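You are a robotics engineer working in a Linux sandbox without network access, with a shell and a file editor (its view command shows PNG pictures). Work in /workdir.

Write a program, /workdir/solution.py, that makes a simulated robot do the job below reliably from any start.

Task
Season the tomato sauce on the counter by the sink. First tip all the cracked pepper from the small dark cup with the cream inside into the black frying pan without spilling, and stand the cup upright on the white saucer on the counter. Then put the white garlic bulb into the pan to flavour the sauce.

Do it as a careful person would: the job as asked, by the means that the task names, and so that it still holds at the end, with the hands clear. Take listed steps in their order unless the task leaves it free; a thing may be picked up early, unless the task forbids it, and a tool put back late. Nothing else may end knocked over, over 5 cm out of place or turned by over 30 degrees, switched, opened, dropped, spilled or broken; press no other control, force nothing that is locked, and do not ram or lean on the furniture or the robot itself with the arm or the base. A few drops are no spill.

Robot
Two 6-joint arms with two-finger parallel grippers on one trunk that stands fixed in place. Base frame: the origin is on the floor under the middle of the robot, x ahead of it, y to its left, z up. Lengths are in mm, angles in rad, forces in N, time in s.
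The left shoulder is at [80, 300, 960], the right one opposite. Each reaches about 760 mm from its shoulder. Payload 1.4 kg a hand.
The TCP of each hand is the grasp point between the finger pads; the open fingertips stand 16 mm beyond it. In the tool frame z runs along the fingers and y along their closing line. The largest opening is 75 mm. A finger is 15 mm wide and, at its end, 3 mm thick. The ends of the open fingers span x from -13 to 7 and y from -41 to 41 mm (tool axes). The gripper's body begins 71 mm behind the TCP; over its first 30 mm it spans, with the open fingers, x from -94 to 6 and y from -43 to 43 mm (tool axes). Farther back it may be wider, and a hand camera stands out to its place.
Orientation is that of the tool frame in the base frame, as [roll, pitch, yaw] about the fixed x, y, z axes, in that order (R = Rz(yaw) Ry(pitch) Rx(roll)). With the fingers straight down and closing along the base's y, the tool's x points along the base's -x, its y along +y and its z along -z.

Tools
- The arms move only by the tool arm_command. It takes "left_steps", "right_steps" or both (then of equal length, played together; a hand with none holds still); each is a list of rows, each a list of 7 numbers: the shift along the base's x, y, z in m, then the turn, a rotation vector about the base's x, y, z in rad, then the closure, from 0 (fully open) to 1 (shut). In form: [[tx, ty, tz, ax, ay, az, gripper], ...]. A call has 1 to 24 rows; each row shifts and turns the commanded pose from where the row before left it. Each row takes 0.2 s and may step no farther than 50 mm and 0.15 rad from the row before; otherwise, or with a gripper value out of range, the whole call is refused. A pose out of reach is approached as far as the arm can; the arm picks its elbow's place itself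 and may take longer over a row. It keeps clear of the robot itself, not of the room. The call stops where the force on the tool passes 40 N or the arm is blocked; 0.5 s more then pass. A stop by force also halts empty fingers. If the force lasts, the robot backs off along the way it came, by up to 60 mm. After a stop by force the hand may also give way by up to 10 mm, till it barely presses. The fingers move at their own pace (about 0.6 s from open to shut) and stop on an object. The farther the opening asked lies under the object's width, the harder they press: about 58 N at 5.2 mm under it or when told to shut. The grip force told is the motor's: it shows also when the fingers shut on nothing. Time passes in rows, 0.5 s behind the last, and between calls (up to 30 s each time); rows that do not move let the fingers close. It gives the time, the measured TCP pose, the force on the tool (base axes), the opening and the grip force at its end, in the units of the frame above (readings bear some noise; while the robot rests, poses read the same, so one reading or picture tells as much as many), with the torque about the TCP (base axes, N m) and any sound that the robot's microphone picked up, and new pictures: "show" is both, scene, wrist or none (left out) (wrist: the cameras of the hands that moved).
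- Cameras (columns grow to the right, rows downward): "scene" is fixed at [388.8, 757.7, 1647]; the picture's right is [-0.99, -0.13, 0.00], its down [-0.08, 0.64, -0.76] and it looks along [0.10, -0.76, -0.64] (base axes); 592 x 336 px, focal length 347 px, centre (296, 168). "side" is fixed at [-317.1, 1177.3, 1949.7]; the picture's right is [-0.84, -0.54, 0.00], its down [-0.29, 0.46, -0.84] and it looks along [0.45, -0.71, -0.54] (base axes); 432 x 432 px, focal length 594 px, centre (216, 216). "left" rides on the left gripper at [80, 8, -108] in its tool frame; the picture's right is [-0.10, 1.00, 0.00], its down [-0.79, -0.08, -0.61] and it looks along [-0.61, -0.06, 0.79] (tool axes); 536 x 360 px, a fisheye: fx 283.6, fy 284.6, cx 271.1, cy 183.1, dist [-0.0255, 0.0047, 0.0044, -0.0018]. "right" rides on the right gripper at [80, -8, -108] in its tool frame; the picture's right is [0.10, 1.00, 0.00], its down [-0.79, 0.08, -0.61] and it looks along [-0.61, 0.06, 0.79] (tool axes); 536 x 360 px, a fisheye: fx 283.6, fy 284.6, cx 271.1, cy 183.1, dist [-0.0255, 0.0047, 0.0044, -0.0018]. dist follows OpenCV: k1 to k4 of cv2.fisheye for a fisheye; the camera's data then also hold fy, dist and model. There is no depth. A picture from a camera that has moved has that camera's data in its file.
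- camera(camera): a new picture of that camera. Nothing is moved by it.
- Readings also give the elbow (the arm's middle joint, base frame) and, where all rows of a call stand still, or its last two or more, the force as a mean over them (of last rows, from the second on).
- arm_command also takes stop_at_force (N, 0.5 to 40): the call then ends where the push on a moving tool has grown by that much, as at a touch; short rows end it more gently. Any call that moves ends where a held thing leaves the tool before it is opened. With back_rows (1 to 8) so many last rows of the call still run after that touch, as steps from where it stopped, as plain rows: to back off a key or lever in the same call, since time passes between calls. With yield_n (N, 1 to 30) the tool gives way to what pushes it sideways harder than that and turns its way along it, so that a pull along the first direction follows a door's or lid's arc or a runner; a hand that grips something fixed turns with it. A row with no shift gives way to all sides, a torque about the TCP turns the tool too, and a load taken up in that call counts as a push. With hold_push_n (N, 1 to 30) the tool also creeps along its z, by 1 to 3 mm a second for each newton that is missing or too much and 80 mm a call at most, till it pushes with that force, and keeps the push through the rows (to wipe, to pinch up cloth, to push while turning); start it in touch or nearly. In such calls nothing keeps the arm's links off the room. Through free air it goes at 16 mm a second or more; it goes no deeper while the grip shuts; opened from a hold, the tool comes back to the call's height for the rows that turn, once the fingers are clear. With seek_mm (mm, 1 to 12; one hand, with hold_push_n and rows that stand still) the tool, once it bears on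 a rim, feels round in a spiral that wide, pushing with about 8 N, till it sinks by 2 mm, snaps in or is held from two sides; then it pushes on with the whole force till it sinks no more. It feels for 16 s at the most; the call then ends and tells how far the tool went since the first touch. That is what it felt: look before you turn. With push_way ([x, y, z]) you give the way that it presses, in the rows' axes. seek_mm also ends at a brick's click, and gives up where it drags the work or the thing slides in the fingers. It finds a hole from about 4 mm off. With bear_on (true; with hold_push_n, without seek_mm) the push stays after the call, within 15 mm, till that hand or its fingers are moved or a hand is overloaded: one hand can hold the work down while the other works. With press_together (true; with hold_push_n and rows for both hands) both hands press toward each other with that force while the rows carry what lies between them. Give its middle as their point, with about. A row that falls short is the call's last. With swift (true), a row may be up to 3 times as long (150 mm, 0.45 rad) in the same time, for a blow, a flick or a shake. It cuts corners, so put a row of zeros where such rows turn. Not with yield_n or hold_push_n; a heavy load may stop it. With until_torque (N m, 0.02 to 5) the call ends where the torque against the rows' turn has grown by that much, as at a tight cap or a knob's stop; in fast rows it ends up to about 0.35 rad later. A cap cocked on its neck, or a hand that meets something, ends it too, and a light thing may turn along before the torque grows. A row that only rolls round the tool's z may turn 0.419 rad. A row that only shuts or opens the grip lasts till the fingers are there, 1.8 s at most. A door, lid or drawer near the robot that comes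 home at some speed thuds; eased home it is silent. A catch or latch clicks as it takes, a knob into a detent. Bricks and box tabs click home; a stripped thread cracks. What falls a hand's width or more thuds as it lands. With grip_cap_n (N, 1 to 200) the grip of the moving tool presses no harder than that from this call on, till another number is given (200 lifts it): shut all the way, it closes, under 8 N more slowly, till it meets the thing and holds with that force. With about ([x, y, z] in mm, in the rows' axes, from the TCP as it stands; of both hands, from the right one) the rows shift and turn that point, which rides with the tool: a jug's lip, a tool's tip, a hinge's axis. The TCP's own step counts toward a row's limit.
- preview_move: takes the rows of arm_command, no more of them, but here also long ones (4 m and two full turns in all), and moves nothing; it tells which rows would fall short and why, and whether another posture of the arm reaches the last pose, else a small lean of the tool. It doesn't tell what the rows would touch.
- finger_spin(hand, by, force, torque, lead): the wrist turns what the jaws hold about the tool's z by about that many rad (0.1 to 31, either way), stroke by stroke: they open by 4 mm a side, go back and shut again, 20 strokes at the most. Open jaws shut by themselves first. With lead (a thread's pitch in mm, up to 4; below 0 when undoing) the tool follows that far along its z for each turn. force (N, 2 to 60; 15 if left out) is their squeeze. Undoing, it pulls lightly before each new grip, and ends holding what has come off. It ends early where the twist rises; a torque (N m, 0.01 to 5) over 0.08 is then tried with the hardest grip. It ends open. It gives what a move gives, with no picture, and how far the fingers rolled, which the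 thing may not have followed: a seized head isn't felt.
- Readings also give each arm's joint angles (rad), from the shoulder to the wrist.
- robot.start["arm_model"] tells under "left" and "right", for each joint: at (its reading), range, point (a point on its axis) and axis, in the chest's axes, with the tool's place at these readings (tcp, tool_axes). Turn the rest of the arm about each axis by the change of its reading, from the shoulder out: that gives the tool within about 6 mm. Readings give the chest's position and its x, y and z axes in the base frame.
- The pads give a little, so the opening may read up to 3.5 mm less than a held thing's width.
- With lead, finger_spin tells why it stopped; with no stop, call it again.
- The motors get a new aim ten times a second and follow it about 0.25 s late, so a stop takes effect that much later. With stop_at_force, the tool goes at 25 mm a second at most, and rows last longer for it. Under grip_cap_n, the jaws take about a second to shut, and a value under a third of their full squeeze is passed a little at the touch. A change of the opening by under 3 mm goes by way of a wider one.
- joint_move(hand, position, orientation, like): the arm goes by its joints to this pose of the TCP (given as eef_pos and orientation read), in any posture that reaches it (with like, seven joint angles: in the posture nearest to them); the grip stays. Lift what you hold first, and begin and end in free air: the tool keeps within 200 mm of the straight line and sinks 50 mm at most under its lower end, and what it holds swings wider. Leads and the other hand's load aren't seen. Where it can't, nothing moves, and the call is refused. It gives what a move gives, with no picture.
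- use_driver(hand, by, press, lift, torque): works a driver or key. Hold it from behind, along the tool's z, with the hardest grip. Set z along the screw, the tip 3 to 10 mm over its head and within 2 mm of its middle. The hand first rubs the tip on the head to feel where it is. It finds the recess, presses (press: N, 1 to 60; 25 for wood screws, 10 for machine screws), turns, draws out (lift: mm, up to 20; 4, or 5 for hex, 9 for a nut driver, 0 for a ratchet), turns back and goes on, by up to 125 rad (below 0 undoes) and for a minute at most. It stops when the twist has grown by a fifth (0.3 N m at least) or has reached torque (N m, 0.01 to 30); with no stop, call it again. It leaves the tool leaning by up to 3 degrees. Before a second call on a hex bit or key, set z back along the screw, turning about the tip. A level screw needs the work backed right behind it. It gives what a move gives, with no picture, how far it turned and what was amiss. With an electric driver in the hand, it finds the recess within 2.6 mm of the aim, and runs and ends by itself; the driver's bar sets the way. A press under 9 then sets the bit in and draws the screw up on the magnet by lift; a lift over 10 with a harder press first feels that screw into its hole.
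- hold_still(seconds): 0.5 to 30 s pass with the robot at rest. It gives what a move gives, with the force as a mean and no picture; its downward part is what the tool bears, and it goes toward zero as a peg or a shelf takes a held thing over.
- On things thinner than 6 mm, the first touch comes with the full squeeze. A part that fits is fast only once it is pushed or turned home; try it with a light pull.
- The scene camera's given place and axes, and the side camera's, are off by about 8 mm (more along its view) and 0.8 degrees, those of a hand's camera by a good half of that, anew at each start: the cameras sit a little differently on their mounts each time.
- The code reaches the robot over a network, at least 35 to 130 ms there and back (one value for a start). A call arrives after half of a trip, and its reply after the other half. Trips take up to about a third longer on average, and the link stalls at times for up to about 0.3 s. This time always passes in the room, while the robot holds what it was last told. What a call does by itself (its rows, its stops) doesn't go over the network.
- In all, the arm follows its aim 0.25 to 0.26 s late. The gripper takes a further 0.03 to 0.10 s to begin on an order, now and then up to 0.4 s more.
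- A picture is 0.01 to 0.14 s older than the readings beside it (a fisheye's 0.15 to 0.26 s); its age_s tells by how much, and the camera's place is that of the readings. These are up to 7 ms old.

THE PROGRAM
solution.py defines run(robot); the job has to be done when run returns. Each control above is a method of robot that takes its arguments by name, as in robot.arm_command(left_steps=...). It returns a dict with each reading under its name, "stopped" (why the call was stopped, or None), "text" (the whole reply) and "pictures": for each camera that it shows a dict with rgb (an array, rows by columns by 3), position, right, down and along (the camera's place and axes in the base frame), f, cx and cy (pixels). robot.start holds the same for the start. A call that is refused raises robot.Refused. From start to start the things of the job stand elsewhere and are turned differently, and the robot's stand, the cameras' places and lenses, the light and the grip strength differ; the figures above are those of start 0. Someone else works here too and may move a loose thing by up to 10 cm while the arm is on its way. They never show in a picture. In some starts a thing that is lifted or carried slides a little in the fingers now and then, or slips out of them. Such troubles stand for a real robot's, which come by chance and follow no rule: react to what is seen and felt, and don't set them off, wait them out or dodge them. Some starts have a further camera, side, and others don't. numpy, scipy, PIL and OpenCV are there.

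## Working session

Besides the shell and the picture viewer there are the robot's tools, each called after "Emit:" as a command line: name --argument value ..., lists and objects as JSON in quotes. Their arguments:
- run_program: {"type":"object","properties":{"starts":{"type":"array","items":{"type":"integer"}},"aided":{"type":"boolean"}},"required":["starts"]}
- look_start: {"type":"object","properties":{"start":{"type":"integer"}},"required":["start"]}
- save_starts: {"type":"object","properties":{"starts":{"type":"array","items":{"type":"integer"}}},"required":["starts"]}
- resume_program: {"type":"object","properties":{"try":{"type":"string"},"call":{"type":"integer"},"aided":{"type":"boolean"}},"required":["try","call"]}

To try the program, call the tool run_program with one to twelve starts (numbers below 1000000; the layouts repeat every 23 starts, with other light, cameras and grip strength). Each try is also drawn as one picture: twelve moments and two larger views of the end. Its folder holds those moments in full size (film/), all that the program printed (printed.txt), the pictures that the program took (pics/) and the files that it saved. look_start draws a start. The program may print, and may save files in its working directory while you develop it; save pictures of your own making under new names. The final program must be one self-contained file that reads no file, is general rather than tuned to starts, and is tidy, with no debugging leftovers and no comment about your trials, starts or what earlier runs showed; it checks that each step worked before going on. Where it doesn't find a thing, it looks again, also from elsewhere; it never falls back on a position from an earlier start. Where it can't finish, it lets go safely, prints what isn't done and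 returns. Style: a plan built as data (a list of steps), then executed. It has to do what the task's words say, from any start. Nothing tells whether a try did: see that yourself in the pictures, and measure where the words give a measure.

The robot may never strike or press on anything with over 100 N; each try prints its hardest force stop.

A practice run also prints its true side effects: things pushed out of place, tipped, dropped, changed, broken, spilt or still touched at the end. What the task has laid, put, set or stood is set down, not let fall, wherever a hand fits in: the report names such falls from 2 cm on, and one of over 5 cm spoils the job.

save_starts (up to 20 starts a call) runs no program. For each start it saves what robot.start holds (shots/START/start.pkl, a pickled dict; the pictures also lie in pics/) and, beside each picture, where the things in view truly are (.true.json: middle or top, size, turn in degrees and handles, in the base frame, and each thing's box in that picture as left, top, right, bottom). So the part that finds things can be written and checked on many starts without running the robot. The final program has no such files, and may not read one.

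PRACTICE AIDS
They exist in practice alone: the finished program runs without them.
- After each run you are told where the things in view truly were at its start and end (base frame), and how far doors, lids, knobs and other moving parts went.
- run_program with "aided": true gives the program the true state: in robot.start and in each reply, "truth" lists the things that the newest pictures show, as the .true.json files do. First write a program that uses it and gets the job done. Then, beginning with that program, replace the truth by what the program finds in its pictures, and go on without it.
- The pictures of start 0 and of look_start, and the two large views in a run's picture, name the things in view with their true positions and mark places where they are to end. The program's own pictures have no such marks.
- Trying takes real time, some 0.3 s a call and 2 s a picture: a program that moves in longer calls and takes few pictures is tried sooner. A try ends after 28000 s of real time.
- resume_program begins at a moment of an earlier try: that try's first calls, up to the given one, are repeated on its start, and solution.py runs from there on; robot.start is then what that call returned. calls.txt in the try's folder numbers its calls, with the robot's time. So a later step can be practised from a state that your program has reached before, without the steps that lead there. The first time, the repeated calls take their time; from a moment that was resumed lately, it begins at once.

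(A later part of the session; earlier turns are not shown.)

View /workdir/v/a.png

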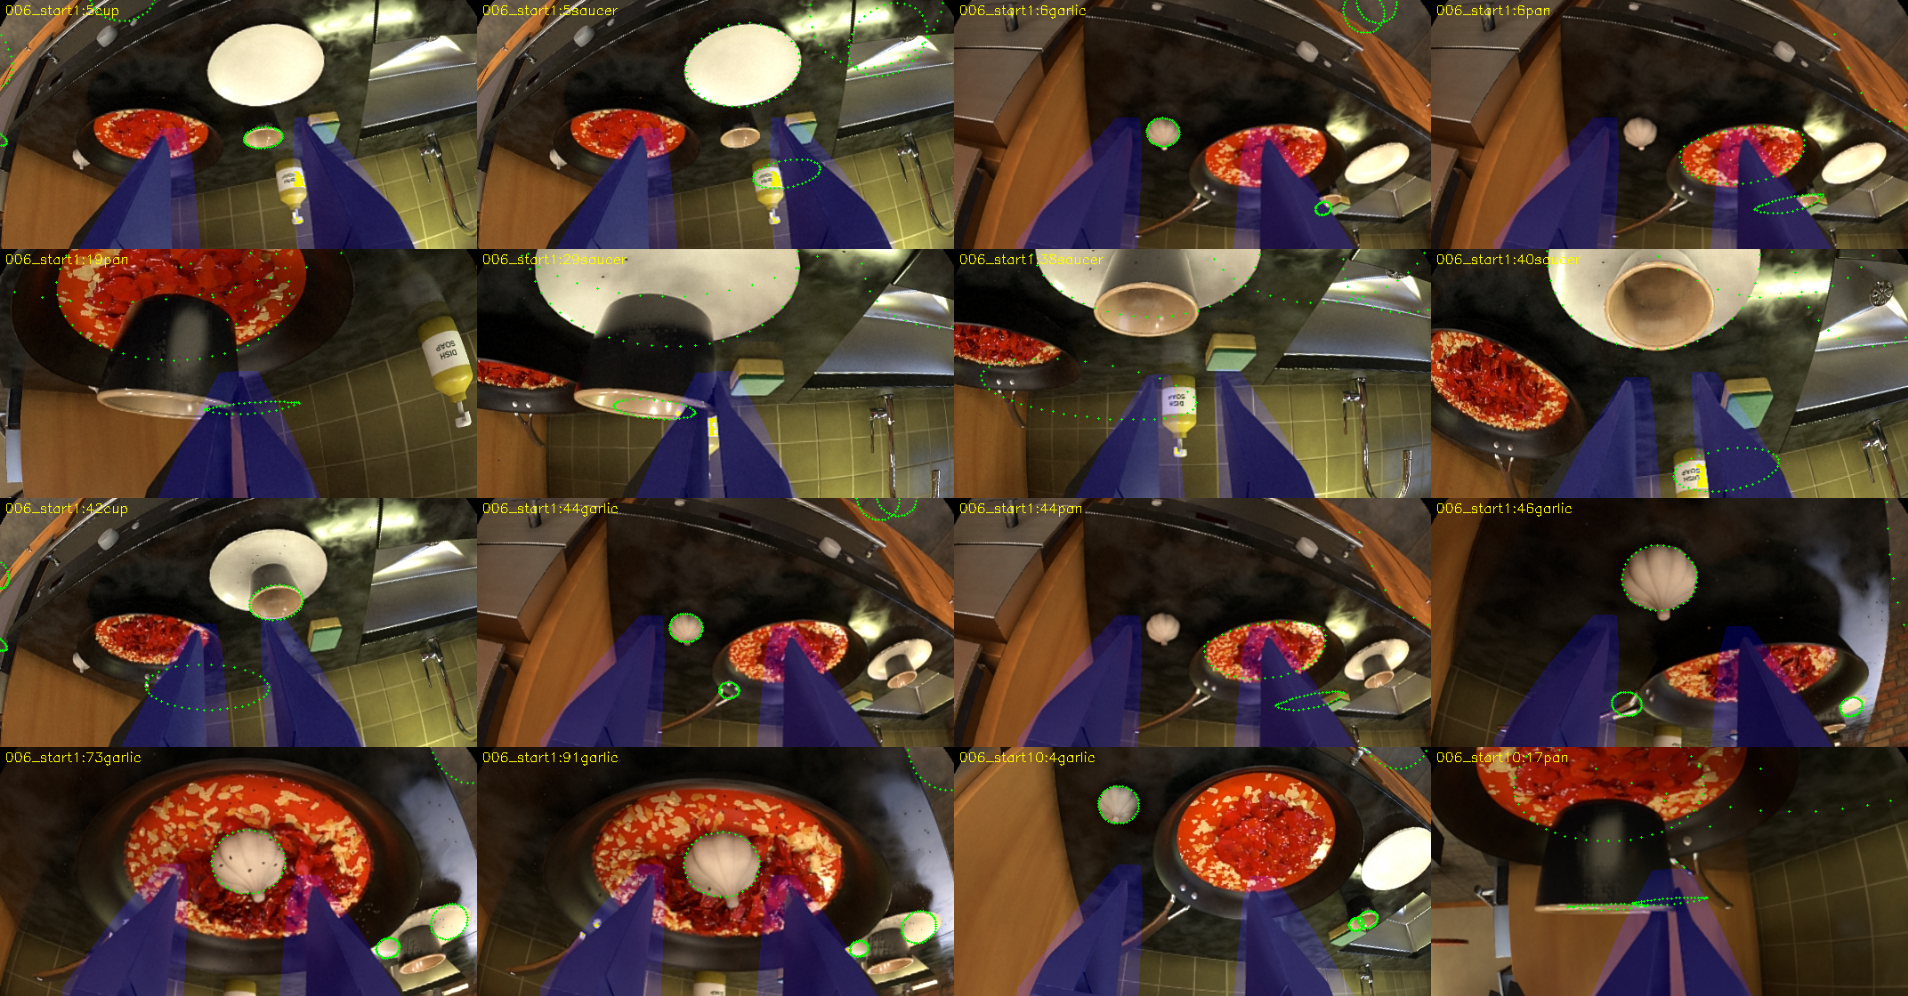

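```bash
cd /workdir && cat src/a_head.py src/b_arm.py
```

```text
"""Season the sauce: tip the pepper into the pan, stand the cup on the saucer, add the garlic.

The left hand pinches the cup's wall (the cup is wider than the jaws open), the right
hand takes the garlic. Lengths are in mm and angles in rad, in the base frame.
"""
from collections import namedtuple

import cv2
import numpy as np
from scipy.ndimage import map_coordinates
from scipy.optimize import least_squares
from scipy.spatial.transform import Rotation

COUNTER = 870.0
CUP_RADIUS, CUP_FOOT_RADIUS, CUP_HEIGHT = 38.5, 30.0, 51.0
CUP_WALL_RADIUS, CUP_WALL_SLOPE = 34.0, 0.09
SAUCER_RADIUS, SAUCER_HEIGHT, SAUCER_WELL = 88.0, 25.0, 14.0
PAN_RADIUS, PAN_HEIGHT, PAN_FLOOR = 154.0, 62.0, 7.0
SAUCE_RADIUS, SAUCE_LEVEL = 120.0, 14.0
GARLIC_RADIUS, GARLIC_WAIST = 27.5, 21.0
SPONGE_RADIUS, SPONGE_HEIGHT = 52.0, 32.0

FULL_GAP = 75.0
PINCH_GAP, PINCH_DEPTH = 44.0, 13.0
POUR_TILT = 2.15
CARRY_CLEARANCE = 25.0

UP = np.array([0.0, 0.0, 1.0])


class Setback(Exception):
    """A step did not work; the plan may go back and try again."""


def turn(vector):
    return Rotation.from_rotvec(vector).as_matrix()


def turn_between(start, end):
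    return Rotation.from_matrix(end @ start.T).as_rotvec()


def unit(vector):
    return vector / np.linalg.norm(vector, axis=-1, keepdims=True)


def at_height(point, height):
    """The point over `point` that lies `height` above the counter."""
    return np.array([point[0], point[1], COUNTER + height])


def apart(a, b):
    """Level distance between two points."""
    return float(np.hypot(a[0] - b[0], a[1] - b[1]))


def ahead(heading):
    return np.array([np.cos(heading), np.sin(heading), 0.0])


def tool_axes(heading, lean, bank=0.0):
    """Fingers down, leant forward by `lean`, banked about the forward line, facing `heading`."""
    return turn(heading * UP) @ turn([bank, 0, 0]) @ turn([0, -lean, 0]) @ np.diag([-1.0, 1.0, -1.0])


# ---------------------------------------------------------------- arms

class Arm:
    """One arm: its kinematics, its last readings and the pose it is told to hold."""

    JOINT_MARGIN = 0.07
    LEAST_ELBOW_BEND = 0.38

    def __init__(self, robot, hand):
        self.robot, self.hand = robot, hand
        model = robot.start["arm_model"][hand]
        chest, chest_axes = np.array(robot.start["chest position"]), np.array(robot.start["chest axes"])
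        self.zero = np.array(model["at"])
        self.pivots = np.array(model["point"]) @ chest_axes + chest
        self.joint_axes = np.array(model["axis"]) @ chest_axes
        self.zero_tcp = np.array(model["tcp"]) @ chest_axes + chest
        self.zero_axes = (np.array(model["tool_axes"]) @ chest_axes).T
        limits = np.array(model["range"])
        self.free = limits[:, 1] > limits[:, 0]
        self.low = limits[:, 0] + self.JOINT_MARGIN * self.free
        self.high = limits[:, 1] - self.JOINT_MARGIN * self.free
        self.low[3] = self.LEAST_ELBOW_BEND
        self.read(robot.start)
        self.aim, self.aim_axes = self.tcp, self.axes
        self.closure = 0.0
        self.loaded = False

    def read(self, reply):
        self.tcp = np.array(reply[f"{self.hand}_eef_pos"], float)
        self.axes = Rotation.from_euler("xyz", reply[f"{self.hand}_orientation"]).as_matrix()
        self.joints = np.array(reply[f"{self.hand}_joint angles"], float)
        self.gap = reply[f"{self.hand}_finger_gap"]

    def heading_to(self, point):
        return np.arctan2(point[1] - self.pivots[0, 1], point[0] - self.pivots[0, 0])

    def forward(self, joints):
        """TCP, tool axes, and a point on and the direction of each joint's axis."""
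        axes, shift = np.eye(3), np.zeros(3)
        pivots, directions = [], []
        turns = turn(self.joint_axes * (joints - self.zero)[:, None])
        for pivot, direction, own in zip(self.pivots, self.joint_axes, turns):
            pivots.append(axes @ pivot + shift)
            directions.append(axes @ direction)
            shift = shift + axes @ (pivot - own @ pivot)
            axes = axes @ own
        return axes @ self.zero_tcp + shift, axes @ self.zero_axes, np.array(pivots), np.array(directions)

    def nearest(self, tcp, axes, joints):
        """The joints, TCP and tool axes that come closest to a pose, position before orientation."""
        lever = 40.0
        joints = np.clip(joints, self.low, self.high)
        for _ in range(40):
            now, now_axes, pivots, directions = self.forward(joints)
            error = np.r_[tcp - now, lever * turn_between(now_axes, axes)]
            jacobian = np.vstack([np.cross(directions, now - pivots).T, lever * directions.T])
            for _ in range(3):
                step = np.linalg.solve(jacobian.T @ jacobian + 30.0 * np.eye(7), jacobian.T @ error)
                stuck = ((joints <= self.low) & (step < 0)) | ((joints >= self.high) & (step > 0))
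                if not stuck.any():
                    break
                jacobian[:, stuck] = 0.0
            size = np.abs(step).max()
            if size < 2e-4:
                break
            joints = np.clip(joints + step * min(1.0, 0.3 / size), self.low, self.high)
        return (joints, *self.forward(joints)[:2])

    def reaches(self, tcp, axes):
        _, got, got_axes = self.nearest(tcp, axes, self.zero)
        return np.linalg.norm(got - tcp) < 1.0 and np.linalg.norm(turn_between(got_axes, axes)) < 0.01

    def send(self, rows):
        """Play rows; raise a Setback if the arm is stopped or loses what it holds."""
        for first in range(0, len(rows), 24):
            part = np.array(rows[first:first + 24], float)
            steps = [[*(row[:3] / 1000.0).tolist(), *row[3:].tolist(), self.closure] for row in part]
            reply = self.robot.arm_command(**{f"{self.hand}_steps": steps})
            self.read(reply)
            for row in part:
                self.aim, self.aim_axes = self.aim + row[:3], turn(row[3:]) @ self.aim_axes
            fell_short = "out of reach" in reply["text"]
            wanted = self.aim
            if reply["stopped"] or fell_short:
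                self.aim, self.aim_axes = self.tcp, self.axes
            if self.loaded and (self.gap < 1.5 or "left the tool" in reply["text"]):
                self.loaded = False
                raise Setback(f"the {self.hand} hand lost what it held")
            if reply["stopped"]:
                raise Setback(f"the {self.hand} arm was stopped: {reply['stopped']}")
            if fell_short and np.linalg.norm(wanted - self.tcp) > 35.0:
                raise Setback(f"the {self.hand} arm fell short of its aim")

    def follow(self, poses, pace=35.0, turn_pace=0.12, rest=0):
        """Go through poses in rows of at most `pace` mm and `turn_pace` rad, keeping within reach."""
        rows, joints = [], self.joints
        start, start_axes = last, last_axes = self.aim, self.aim_axes
        for end, end_axes in poses:
            swing = turn_between(start_axes, end_axes)
            count = int(max(np.linalg.norm(end - start) / pace, np.linalg.norm(swing) / turn_pace)) + 1
            for share in np.arange(1, count + 1) / count:
                wanted = start + share * (end - start), turn(share * swing) @ start_axes
                before, (joints, tcp, axes) = joints, self.nearest(*wanted, joints)
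                row = np.r_[tcp - last, turn_between(last_axes, axes)]
                pieces = 1 + int(max(np.linalg.norm(row[:3]) / 48.0, np.linalg.norm(row[3:]) / 0.145,
                                     np.abs(joints - before).max() / 0.2))
                rows += [row / pieces] * pieces
                last, last_axes = tcp, axes
            start, start_axes = end, end_axes
        self.send(rows + [np.zeros(6)] * rest)

    def go(self, tcp, axes, **how):
        self.follow([(tcp, axes)], **how)

    def shift(self, by, **how):
        self.go(self.aim + by, self.aim_axes, **how)

    def settle(self, tcp, within=3.0, tries=3):
        """Move the aim until the soft joints have brought the tool to `tcp`."""
        for _ in range(tries):
            miss = tcp - self.tcp
            size = np.linalg.norm(miss)
            if size < within:
                break
            self.shift(miss * min(0.85, 12.0 / size))

    def rise_to(self, level, pace=20.0):
        """Go straight up until the TCP reads at least `level`."""
        for _ in range(3):
            if self.tcp[2] >= level - 3.0:
                break
            self.shift((level + 5.0 - self.tcp[2]) * UP, pace=pace)

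    def set_gap(self, gap):
        """Ask for an opening; the fingers go there during the next move."""
        self.closure = float(1.0 - gap / FULL_GAP)
        self.loaded = False

    def grip(self, gap):
        self.set_gap(gap)
        self.wait(5)

    def wait(self, rows):
        self.send([np.zeros(6)] * rows)
```

```bash
cd /workdir && cat src/c_see.py src/d_clear.py
```

```text
# ---------------------------------------------------------------- seeing

# A tint is the least red value and the ranges of green and blue as shares of red.
WHITE = (110, (0.86, 1.12), (0.62, 1.15))
CREAM = (60, (0.64, 0.91), (0.35, 0.72))
IVORY = (75, (0.72, 1.02), (0.53, 1.0))
TOMATO = (60, (0.0, 0.85), (0.0, 0.55))
GREEN = (35, (1.14, 3.0), (0.6, 1.15))
WOOD = (65, (0.48, 0.7), (0.1, 0.37))

WORK_AREA = (240.0, 900.0), (-520.0, 520.0)


class View:
    """A hand camera's picture, less the parts that the given convex solids hide."""

    def __init__(self, picture, solids):
        self.picture = picture
        self.eye = np.array(picture["position"], float)
        self.frame = np.array([picture["right"], picture["down"], picture["along"]], float)
        self.rgb = cv2.GaussianBlur(np.asarray(picture["rgb"], np.float32), (0, 0), 0.8)
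        hidden = np.zeros(self.rgb.shape[:2], np.uint8)
        for solid in solids:
            cv2.fillConvexPoly(hidden, cv2.convexHull(self.project(solid).astype(np.int32)), 1)
        self.clear = 1 - cv2.dilate(hidden, np.ones((21, 21), np.uint8))

    def project(self, points):
        lens = self.picture
        x, y, z = np.moveaxis((points - self.eye) @ self.frame.T, -1, 0)
        aside = np.hypot(x, y) + 1e-9
        angle = np.arctan2(aside, z)
        scale = angle * np.polyval([*lens["dist"][::-1], 1.0], angle ** 2) / aside
        return np.stack([lens["cx"] + lens["f"] * x * scale, lens["cy"] + lens["fy"] * y * scale], -1)

    def tinted(self, tint):
        least, greens, blues = tint
        red, green, blue = np.moveaxis(self.rgb, -1, 0)
        return ((red > least) & (green >= greens[0] * red) & (green <= greens[1] * red)
                & (blue >= blues[0] * red) & (blue <= blues[1] * red)).astype(np.uint8)


def sample(image, pixels, order=0):
    return map_coordinates(image, [pixels[..., 1], pixels[..., 0]], order=order)


def circle(count):
    angles = np.linspace(0.0, 2 * np.pi, count, endpoint=False)
    return np.stack([np.cos(angles), np.sin(angles), 0 * angles], -1)


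def cup_outline(centre, eye, ring):
    return centre + CUP_RADIUS * ring


def saucer_outline(centre, eye, ring):
    return centre + SAUCER_RADIUS * ring


def sauce_outline(centre, eye, ring):
    """The edge of the sauce, and the pan's rim where that hides it."""
    rim = centre + (PAN_HEIGHT - SAUCE_LEVEL) * UP
    sight = centre + SAUCE_RADIUS * ring - eye
    spoke = eye + sight * (rim - eye)[..., 2:] / sight[..., 2:] - rim
    return rim + spoke * np.minimum(1.0, (PAN_RADIUS - 3.0) / np.linalg.norm(spoke, axis=-1, keepdims=True))


def garlic_outline(centre, eye, ring):
    """The silhouette of a flattened ball."""
    sight = unit(centre - eye)
    across = unit(np.cross(sight, UP) + 1e-9)
    tall = np.sqrt(GARLIC_WAIST ** 2 + (GARLIC_RADIUS ** 2 - GARLIC_WAIST ** 2) * sight[..., 2:] ** 2)
    return centre + GARLIC_RADIUS * ring[:, :1] * across + tall * ring[:, 1:2] * np.cross(across, sight)


# Across the outline, going outward, the mix of red, green and blue in `shade` drops by `step` or more.
Looks = namedtuple("Looks", "outline radius height tint shade step")
LOOKS = {
    "cup": Looks(cup_outline, CUP_RADIUS, CUP_HEIGHT, CREAM, (1.0, -0.85, 0.0), 6.0),
    "saucer": Looks(saucer_outline, SAUCER_RADIUS, SAUCER_HEIGHT, WHITE, (0.5, 0.0, 0.5), 35.0),
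    "pan": Looks(sauce_outline, SAUCE_RADIUS, SAUCE_LEVEL, TOMATO, (1.0, 0.0, 0.0), 30.0),
    "garlic": Looks(garlic_outline, GARLIC_RADIUS, GARLIC_WAIST, IVORY, (0.0, 0.0, 1.0), 20.0),
}


def candidates(view, looks, count=4):
    """The centres at which the outline has the right tint just inside it and another just outside."""
    tinted, ring, pitch = view.tinted(looks.tint), circle(20), looks.radius / 9.0
    xs, ys = np.meshgrid(*(np.arange(*span, pitch) for span in WORK_AREA))
    centres = np.stack([xs, ys, np.full_like(xs, COUNTER + looks.height)], -1).reshape(-1, 1, 3)
    centres = centres[sample(tinted, view.project(centres + 0.7 * looks.radius * circle(5))).sum(1) >= 1]
    centres = np.concatenate([view.eye + scale * (centres - view.eye) for scale in (0.85, 0.92, 1.0, 1.08, 1.17)])
    edge = view.project(looks.outline(centres, view.eye, ring))
    spokes = edge - edge.mean(1, keepdims=True)
    shown = sample(view.clear, edge + 0.16 * spokes) & sample(view.clear, edge - 0.14 * spokes)
    fitting = shown & sample(tinted, edge - 0.14 * spokes) & (1 - sample(tinted, edge + 0.16 * spokes))
    scores, centres = fitting.sum(1) / (shown.sum(1) + 3.0), centres[:, 0]
    for _ in range(count):
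        if not (scores > 0.42).any():
            return
        best = centres[scores.argmax()]
        near = unit(centres - view.eye) @ unit(best - view.eye) > np.cos(looks.radius / np.linalg.norm(best - view.eye))
        yield centres[near & (scores > scores.max() - 0.03)].mean(0)
        scores[near] = 0.0


def find_edges(view, shade, pixels, span):
    """Along each normal of a closed curve: the normal, where `shade` drops most, by how much, and if that shows."""
    along = unit(np.roll(pixels, -1, 0) - np.roll(pixels, 1, 0))
    normals = along[:, ::-1] * [1.0, -1.0]
    normals *= np.sign((normals * (pixels - pixels.mean(0))).sum())
    offsets = np.arange(-span, span + 0.1, 0.25)
    line = pixels[:, None] + offsets[:, None] * normals[:, None]
    drops = sample(shade, line - 1.5 * normals[:, None], 1) - sample(shade, line + 1.5 * normals[:, None], 1)
    drops *= sample(view.clear, line + 2.5 * normals[:, None])
    shown = (sample(view.clear, pixels + 3.0 * normals) & sample(view.clear, pixels - 3.0 * normals)) > 0
    return normals, line[np.arange(len(line)), drops.argmax(1)], drops.max(1), shown


def fit_outline(view, looks, centre):
    """Move `centre` until the outline lies on edges; also gives the share of the outline that does."""
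    def drawn(at):
        return view.project(looks.outline(at, view.eye, ring))

    def misfit(at):
        return np.r_[((drawn(at) - edges) * normals).sum(1) * sharp, (at[2] - COUNTER - looks.height) / 25.0]

    ring, shade = circle(60), view.rgb @ np.array(looks.shade, np.float32)
    size = np.ptp(drawn(centre), axis=0).min() / 2
    slack = 0.8 + 0.02 * size
    for span in (2.0 + 0.22 * size, 2.0 + 0.1 * size, 2.0 + 0.05 * size):
        normals, edges, drops, shown = find_edges(view, shade, drawn(centre), span)
        sharp = shown & (drops > looks.step)
        centre = least_squares(misfit, centre, loss="cauchy", f_scale=slack, max_nfev=20).x
    pixels = drawn(centre)
    inside = sample(view.tinted(looks.tint), pixels - 0.25 * (pixels - pixels.mean(0))) > 0
    return centre, (sharp & inside & (np.abs(misfit(centre)[:-1]) < 2 * slack)).sum() / (shown.sum() + 6.0)


def find(view, name):
    """Where the thing is, judged by its direction and size in the picture; None if it is not seen."""
    looks = LOOKS[name]
    best, best_share = None, 0.5
    for start in candidates(view, looks):
        centre, share = fit_outline(view, looks, start)
        astray = abs(centre[2] - COUNTER - looks.height) > 20.0 + 0.11 * np.linalg.norm(centre - view.eye)
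        if share > best_share and not astray:
            best, best_share = centre, share
    return best


def finger_solids(gap):
    """Corners of the two fingers in the tool frame."""
    corners = np.array([(x, gap / 2 + y, z) for z, xs, thick in ((16, (-13, 7), 3), (-28, (-32, 7), 14), (-71, (-94, 7), 23))
                        for x in xs for y in (0, thick)], float)
    return [corners, corners * [1, -1, 1]]


# ---------------------------------------------------------------- choosing poses

def hand_spheres(gap):
    """The fingers, gripper body, wrist and hand camera as spheres (x, y, z, radius) in the tool frame."""
    half = gap / 2
    finger = [(3, half, 12, 4), (-9, half, 12, 4), (1, half + 3, -8, 6), (-14, half + 3, -8, 6),
              (-1, half + 7, -28, 8), (-24, half + 7, -28, 8), (-4, half + 12, -55, 11),
              (-40, half + 12, -55, 11), (-84, half + 12, -62, 11), (-84, 33, -90, 11), (-4, 33, -90, 11)]
    body = [(-44, 0, -130, 35), (-44, 0, -180, 38), (-105, 0, -170, 38), (-44, 0, -240, 45),
            (20, 0, -128, 9), (45, 0, -124, 9), (66, 0, -120, 9), (87, 0, -117, 22)]
    return np.array(finger + [(x, -y, z, r) for x, y, z, r in finger] + body, float)


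def off_disc(points, centre, radius, height):
    """Distance of points from an upright cylinder that stands on the counter."""
    out = np.hypot(*(points - centre)[:, :2].T) - radius
    over = points[:, 2] - COUNTER - height
    return np.hypot(np.maximum(out, 0), np.maximum(over, 0)) + np.minimum(np.maximum(out, over), 0)


def off_pan_wall(points, centre):
    """Distance of points from the pan's sloping wall and the space under it."""
    out = np.hypot(*(points - centre)[:, :2].T)
    slope = unit(np.array([PAN_RADIUS - SAUCE_RADIUS, PAN_HEIGHT - PAN_FLOOR]))
    inward = (SAUCE_RADIUS - out) * slope[1] + (points[:, 2] - COUNTER - PAN_FLOOR) * slope[0]
    return np.maximum(off_disc(points, centre, PAN_RADIUS, PAN_HEIGHT), inward)


def clearance(tcp, axes, gap, places):
    """How far the hand stays from the things around it, and its camera from the counter."""
    spheres = hand_spheres(gap)
    points, radii = tcp + spheres[:, :3] @ axes.T, spheres[:, 3]
    distances = {
        "pan": lambda place: off_pan_wall(points, place),
        "saucer": lambda place: off_disc(points, place, SAUCER_RADIUS, SAUCER_HEIGHT),
        "sponge": lambda place: off_disc(points, place, SPONGE_RADIUS, SPONGE_HEIGHT),
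        "cup": lambda place: off_disc(points, place, CUP_RADIUS, place[2] - COUNTER),
        "wall": lambda place: points[:, 1] - place[1] - 10.0,
    }
    gaps = [(distances[name](place) - radii).min() for name, place in places.items() if name in distances]
    return min(gaps + [points[-1, 2] - radii[-1] - COUNTER])


Reach = namedtuple("Reach", "tcp axes hover cost")


def best_reach(arm, options, gap, places, enough=20.0):
    """The option that the arm can take with the most room, less its own cost."""
    def merit(option):
        return min(clearance(option.tcp, option.axes, gap, places), enough) - option.cost

    for option in sorted(options, key=merit, reverse=True):
        if arm.reaches(option.tcp, option.axes) and arm.reaches(option.hover, option.axes):
            return option
    raise Setback(f"the {arm.hand} hand cannot reach there")


def cup_pinches(arm, rim):
    """Pinches on the left side of the cup's wall, the pads lying along its slope."""
    for swing in np.arange(-0.75, 0.76, 0.15):
        heading = arm.heading_to(rim) + swing
        tcp = rim + CUP_WALL_RADIUS * ahead(heading + np.pi / 2) + 4.0 * ahead(heading) - PINCH_DEPTH * UP
        hover = tcp + 75.0 * UP - 35.0 * ahead(heading)
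        for lean in np.arange(0.62, 1.2, 0.04):
            cost = 8.0 * abs(swing) + 20.0 * abs(lean - 0.78)
            yield Reach(tcp, tool_axes(heading, lean, -CUP_WALL_SLOPE), hover, cost)


def garlic_grasps(arm, bulb):
    for swing in np.arange(-1.2, 1.21, 0.15):
        heading = arm.heading_to(bulb) + swing
        tcp = bulb + 1.0 * UP - 2.0 * ahead(heading)
        hover = tcp + 70.0 * UP - 22.0 * ahead(heading - swing)
        for lean in np.arange(0.1, 0.95, 0.05):
            yield Reach(tcp, tool_axes(heading, lean), hover, 12.0 * swing ** 2 + 15.0 * abs(lean - 0.4))


def garlic_drops(arm, pan):
    """Ways to set the bulb down in the sauce, as near to its middle as the hand has room."""
    outward = arm.heading_to(pan)
    for short in (0.0, 15.0, 30.0, 45.0, 60.0, 75.0):
        tcp = at_height(pan, PAN_FLOOR + GARLIC_WAIST) - short * ahead(outward)
        hover = tcp + 85.0 * UP - 25.0 * ahead(outward)
        for lean in np.arange(0.1, 0.95, 0.05):
            yield Reach(tcp, tool_axes(outward, lean), hover, 0.2 * short + 10.0 * abs(lean - np.arccos(-arm.axes[2, 2])))


Hold = namedtuple("Hold", "rim axis")


def pouring_path(arm, hold, pan):
    """Poses that tip the cup away from the pinch, from upright to past level, its lip over the pan's middle."""
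    spheres = hand_spheres(arm.gap)
    away = np.array([0.0, -1.0, 0.0])
    floor = COUNTER + PAN_HEIGHT + CARRY_CLEARANCE

    def posture(free):
        joints = arm.zero.copy()
        joints[arm.free] = free
        return arm.forward(joints)

    def misfit(free, tilt, before, stiffness):
        tcp, axes, pivots, _ = posture(free)
        rim, axis = tcp + axes @ hold.rim, axes @ hold.axis
        downhill = unit(axis[2] * axis - UP + 0.02 * axes @ away)
        lip = rim + CUP_RADIUS * downhill
        heel = rim - CUP_HEIGHT * axis + CUP_FOOT_RADIUS * downhill
        lows = np.r_[tcp[2] + spheres[:, :3] @ axes[2] - spheres[:, 3], pivots[4:, 2] - 40.0, lip[2], heel[2]]
        return np.r_[600.0 * (np.arccos(np.clip(axis[2], -1, 1)) - tilt),
                     (0.1 + 0.6 * min(1.0, tilt / 0.9) ** 2) * (lip - pan)[:2],
                     0.25 * (lip[2] - floor),
                     3.0 * np.minimum(lows - floor, 0.0),
                     25.0 * (axes.T @ downhill - away),
                     stiffness * (free - before)]

    bounds = arm.low[arm.free] + 0.06, arm.high[arm.free] - 0.06
    free = np.array([-arm.heading_to(pan) - 0.1, 0.8, 1.7, -1.2, 0.9, -1.8])
    path = []
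    for tilt in np.linspace(POUR_TILT, 0.1, 14):
        free = least_squares(misfit, free, bounds=bounds, args=(tilt, free, 40.0 if path else 3.0), max_nfev=40).x
        path.append(posture(free)[:2])
    return path[::-1]
```

```bash
cd /workdir && cat src/e_job.py src/z_stage1.py; cat data.py ev.py; ls; ls runs
```

```text
# ---------------------------------------------------------------- the job

SAG = 12.0 * UP
LOOKOUTS = {
    "left": [((340, 250, 1090), -0.2, 0.45), ((440, 200, 1100), -0.3, 0.7), ((300, 280, 1060), 0.1, 0.25)],
    "right": [((340, -220, 1090), 0.15, 0.4), ((430, -180, 1090), 0.0, 0.6), ((290, -220, 1050), 0.0, 0.2)],
}


class Job:
    def __init__(self, robot):
        self.robot = robot
        self.left, self.right = Arm(robot, "left"), Arm(robot, "right")
        self.places = {}
        self.hold = None

    def others(self, *names):
        return {name: place for name, place in self.places.items() if name not in names}

    def to_lookout(self, arm, index=0):
        tcp, heading, lean = LOOKOUTS[arm.hand][index]
        arm.rise_to(COUNTER + 120.0, pace=35.0)
        arm.go(np.array(tcp, float), tool_axes(heading, lean), rest=2)

    def survey(self):
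        self.to_lookout(self.left)
        self.to_lookout(self.right)
        self.look(self.left, "cup", "saucer", "sponge")
        self.look(self.right, "pan", "garlic", "wall")
        self.robot.camera(camera="scene")

    def close_in(self, arm, name, grasps, gap):
        """Hover by the thing until it is seen where it was expected, then go down to it."""
        arm.set_gap(gap)
        for _ in range(5):
            expected = self.places[name]
            reach = best_reach(arm, grasps(arm, expected), gap, self.others(name))
            arm.go(reach.hover, reach.axes, rest=2)
            self.look(arm, name)
            moved = self.places[name] - expected
            if np.linalg.norm(moved) < 20.0:
                break
        else:
            raise Setback(f"the {name} is not seen twice in one place")
        tcp = reach.tcp + moved
        arm.follow([(tcp + 45.0 * UP + 0.3 * (reach.hover - reach.tcp) * [1, 1, 0], reach.axes), (tcp, reach.axes)], pace=15.0)
        arm.settle(tcp)
        self.robot.camera(camera=arm.hand)
        return reach

    def pick_cup(self):
        arm = self.left
        self.close_in(arm, "cup", cup_pinches, PINCH_GAP)
        arm.grip(0.0)
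        if not 2.0 < arm.gap < 18.0:
            raise Setback("the fingers missed the cup's wall")
        arm.loaded = True
        self.hold = Hold(arm.axes.T @ (self.places["cup"] - arm.tcp), arm.axes.T @ UP)
        level = COUNTER + PAN_HEIGHT + CARRY_CLEARANCE + CUP_HEIGHT - PINCH_DEPTH
        back = -40.0 * ahead(arm.heading_to(arm.tcp))
        arm.follow([(arm.aim + 35.0 * UP + 0.2 * back, arm.aim_axes), (at_height(arm.aim + back, level - COUNTER) + SAG, arm.aim_axes)], pace=18.0, rest=1)
        arm.rise_to(level)
        self.robot.camera(camera="left")

    def pour(self):
        arm = self.left
        self.look(self.right, "pan")
        path = [(tcp + SAG, axes) for tcp, axes in pouring_path(arm, self.hold, self.places["pan"])]
        arm.go(*path[0], pace=25.0, turn_pace=0.08)
        self.robot.camera(camera="left")
        self.look(self.right, "pan")
        arm.follow(path[1:], pace=20.0, turn_pace=0.09, rest=6)
        self.robot.camera(camera="left")
        arm.follow(path[-2::-1])

    def stand_cup(self):
        arm = self.left
        axis = arm.aim_axes @ self.hold.axis
        level = Rotation.align_vectors([UP], [axis])[0].as_matrix() @ arm.aim_axes
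        heading = arm.heading_to(self.places["saucer"])
        axes = turn((heading - np.arctan2(level[1, 2], level[0, 2])) * UP) @ level
        view = at_height(self.places["saucer"], 170.0) - 70.0 * ahead(heading) - 40.0 * ahead(heading + np.pi / 2)
        arm.go(view, axes, rest=2)
        self.look(arm, "saucer")
        tcp = at_height(self.places["saucer"], SAUCER_WELL + CUP_HEIGHT) - axes @ self.hold.rim
        arm.go(tcp + 45.0 * UP, axes, pace=25.0, rest=1)
        self.look(arm, "saucer")
        tcp = at_height(self.places["saucer"], SAUCER_WELL + CUP_HEIGHT) - axes @ self.hold.rim
        self.lower(arm, tcp, axes)
        arm.grip(PINCH_GAP - 8.0)
        arm.follow([(arm.tcp + 50.0 * UP - 10.0 * ahead(heading), axes), (arm.tcp + 80.0 * UP - 30.0 * ahead(heading), axes)], pace=18.0, rest=2)
        self.look(arm, "cup")
        arm.go(at_height(self.places["cup"], 130.0), tool_axes(heading, 0.25), rest=2)
        self.look(arm, "cup")
        self.to_lookout(arm)
        self.look(arm, "cup")

    def lower(self, arm, tcp, axes):
        """Bring the held thing down towards `tcp` until it stops sinking."""
        arm.go(tcp + 18.0 * UP, axes, pace=15.0)
        stalled = 0
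        for _ in range(12):
            before = arm.tcp[2]
            arm.shift(np.r_[0.5 * (tcp - arm.tcp)[:2], -5.0])
            stalled = stalled + 1 if before - arm.tcp[2] < 1.8 else 0
            if stalled >= 2:
                return
        raise Setback("nothing was felt under the held thing")

    def pick_garlic(self):
        arm = self.right
        self.to_lookout(arm)
        self.look(arm, "garlic", "pan")
        reach = self.close_in(arm, "garlic", garlic_grasps, FULL_GAP)
        arm.grip(0.0)
        if not 30.0 < arm.gap < 66.0:
            raise Setback("the fingers missed the garlic")
        arm.loaded = True
        level = COUNTER + PAN_HEIGHT + CARRY_CLEARANCE + GARLIC_WAIST
        arm.shift(reach.hover - reach.tcp + 25.0 * UP, pace=20.0)
        arm.rise_to(level)
        self.robot.camera(camera="right")

    def add_garlic(self):
        arm = self.right
        reach = best_reach(arm, garlic_drops(arm, self.places["pan"]), FULL_GAP, self.others())
        arm.go(reach.hover + 0.5 * SAG, reach.axes, pace=25.0, rest=1)
        self.look(arm, "pan")
        self.look(self.left, "pan")
        self.lower(arm, reach.tcp, reach.axes)
        arm.grip(FULL_GAP)
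        arm.go(reach.hover, reach.axes, pace=20.0, rest=2)
        self.look(arm, "garlic")
        self.to_lookout(arm)
        self.look(arm, "garlic")
        self.robot.camera(camera="scene")


import pickle
np.set_printoptions(precision=1,suppress=True,linewidth=170)
def look(self, arm, *names):
    r=self.robot.camera(camera=arm.hand); T=self.robot.T
    for n in names:
        if n=='cup': self.places[n]=np.array(T['pepper cup']['centre'])+[0,0,26]
        if n=='saucer': self.places[n]=np.array(T['saucer']['centre'])
        if n=='sponge' and n in T: self.places[n]=np.array(T['sponge']['centre'])
        if n=='pan': self.places[n]=np.array(T['frying pan']['centre'])-122*ahead(np.radians(T['frying pan']['yaw']))
        if n=='garlic': self.places[n]=np.array(T['garlic bulb']['centre'])-[0,0,5]
        if n=='wall' and 'sponge' in T: self.places[n]=np.array(T['sponge']['centre'])-[0,690,0]
Job.look=look
class Spy:
    def __init__(s,robot):
        s.r=robot; s.start=robot.start; s.Refused=robot.Refused; s.log=[robot.start]; s.T={}; s.note(robot.start)
    def note(s,r): s.T.update({t['name']:t for t in r.get('truth',[])})
    def arm_command(s,**k):
        r=s.r.arm_command(**k); s.note(r); s.log.append(dict(r,args=k,step=s.step)); return r
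    def camera(s,**k):
        r=s.r.camera(**k); s.note(r); s.log.append(dict(r,args=k,step=s.step)); return r
def run(robot):
    spy=Spy(robot); job=Job(spy)
    steps=['survey','pick_cup','pour','stand_cup','pick_garlic','add_garlic']; i=0; fails=0
    try:
        while i<len(steps) and fails<4:
            try: spy.step=steps[i]; getattr(job,steps[i])(); i+=1
            except Setback as e:
                print('SETBACK',steps[i],len(spy.log),e); fails+=1
                arm=job.left if i<4 else job.right; i=1 if i<4 else 4
                arm.grip(44 if i==1 else 75); job.to_lookout(arm); job.look(arm,'cup','garlic')
                if spy.T['pepper cup']['tilt']>20: print('TIPPED'); i=4
    finally: pickle.dump(spy.log,open('log.pkl','wb'))
import pickle,glob,json,numpy as np
from scipy.spatial.transform import Rotation as Rot
def places(T):
    P={}
    if 'pepper cup' in T: P['cup']=np.array(T['pepper cup']['centre'])+[0,0,25.5]
    if 'saucer' in T: P['saucer']=np.array(T['saucer']['centre'])+[0,0,12]
    if 'garlic bulb' in T: P['garlic']=np.array(T['garlic bulb']['centre'])-[0,0,5]
    if 'frying pan' in T:
        y=np.radians(T['frying pan']['yaw']); c=T['frying pan']['centre']; P['pan']=np.array([c[0]-122*np.cos(y),c[1]-122*np.sin(y),884])
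    if 'sponge' in T: P['sponge']=np.array(T['sponge']['centre'])+[0,0,16]
    return P
def hand_pics(pattern='runs/00[568]*'):
    for r in sorted(glob.glob(pattern)):
        log=pickle.load(open(r+'/log.pkl','rb')); T={}; last=log[0]; n={}
        for i,l in enumerate(log):
            T.update({t['name']:t for t in l.get('truth',[])})
            if 'left_eef_pos' in l or 'right_eef_pos' in l: last=dict(last,**l)
            for c,p in l.get('pictures',{}).items():
                if c in('left','right') and i:
                    k=l.get('step','x')+c[0]; n[k]=n.get(k,-1)+1
                    yield dict(id=f'{r[5:]}:{i}',cam=c,kind=k+str(n[k]),pic=p,T=dict(T),P=places(T),gap=last[c+'_finger_gap'],tcp=np.array(last[c+'_eef_pos']),axes=Rot.from_euler('xyz',last[c+'_orientation']).as_matrix())
def fixed_pics():
    for s in range(40):
        st=pickle.load(open(f'shots/{s}/start.pkl','rb'))
        T={t['name']:t for f in glob.glob(f'shots/{s}/pics/*.true.json') for t in json.load(open(f))['things']}
        for c in('scene','side'):
            if c in st['pictures']: yield dict(id=f'{s}:{c}',cam=c,kind=c,pic=st['pictures'][c],T=T,P=places(T),gap=None)
import sys,time,numpy as np,cv2
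exec(open('src/a_head.py').read()+open('src/c_see.py').read())
from data import *
from vis import grid
np.set_printoptions(precision=1,suppress=True,linewidth=200)
WANT={'surveyl0':'cup saucer pan','surveyr0':'garlic pan','pick_cupl0':'cup','pourl0':'pan','stand_cupl0':'saucer','stand_cupl1':'saucer','stand_cupl2':'cup saucer','stand_cupl3':'cup saucer','stand_cupl4':'cup saucer',
 'pick_garlicr0':'garlic pan','pick_garlicr1':'garlic','add_garlicr0':'pan','pick_garlicr5':'garlic pan','add_garlicr3':'garlic pan'}
def view(d): return View(d['pic'],[d['tcp']+s@d['axes'].T for s in finger_solids(d['gap'])])
if __name__=='__main__':
  R={}; t=time.time(); n=0; ims=[]
  for d in hand_pics('runs/00[68]*'):
    if d['kind'] not in WANT: continue
    v=view(d)
    for name in WANT[d['kind']].split():
        L=LOOKS[name]; F=[fit_outline(v,L,c) for c in candidates(v,L)]; n+=1
        good=[f for f in F if apart(f[0],d['P'][name])<45]; bad=[f for f in F if apart(f[0],d['P'][name])>=45]
        g=max(good,key=lambda f:f[1]) if good else None
        if g: R.setdefault((d['kind'],name),[]).append(np.r_[g[0]-d['P'][name],100*g[1]])
        if not g or g[1]<0.55 or any(f[1]>0.4 for f in bad):
            print(d['id'],d['kind'],name,[((f[0]-d['P'][name]).round(),round(f[1],2)) for f in F])
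            im=d['pic']['rgb'][...,::-1].copy(); im[v.clear==0,0]+=60
            for f in F:
                for u in v.project(L.outline(f[0],v.eye,circle(40))): cv2.circle(im,tuple(u.round().astype(int)),1,(0,255,0),-1)
            cv2.putText(im,d['id']+name,(5,16),0,0.5,(0,255,255),1); ims.append(cv2.resize(im[:280],None,fx=.89,fy=.89))
  for k,v in R.items(): v=np.array(v); print(k,len(v),'mean',v.mean(0),'sd',v.std(0),'min',v.min(0),'max',v.max(0))
  print((time.time()-t)/n)
  if ims: cv2.imwrite('v/a.png',grid(ims[:16],4))
crop.py
data.py
ev.py
ex.py
exlib.py
fake.py
kin.py
log.pkl
mkexp.py
mont.py
pick.py
pics
pourplan.py
runs
shots
show.py
solution.py
src
start0
t1.py
t2.py
t3.py
t4.py
t5.py
t6.py
tab.py
top.py
v
vis.py
x_pour.py
003_start0
004_start0
005_start0
005_start23
005_start46
006_start1
006_start10
006_start2
006_start4
007_start1
008_start0
008_start1
008_start10
008_start2
008_start23
008_start3
008_start4
008_start46
008_start5
008_start6
008_start7
008_start8
```

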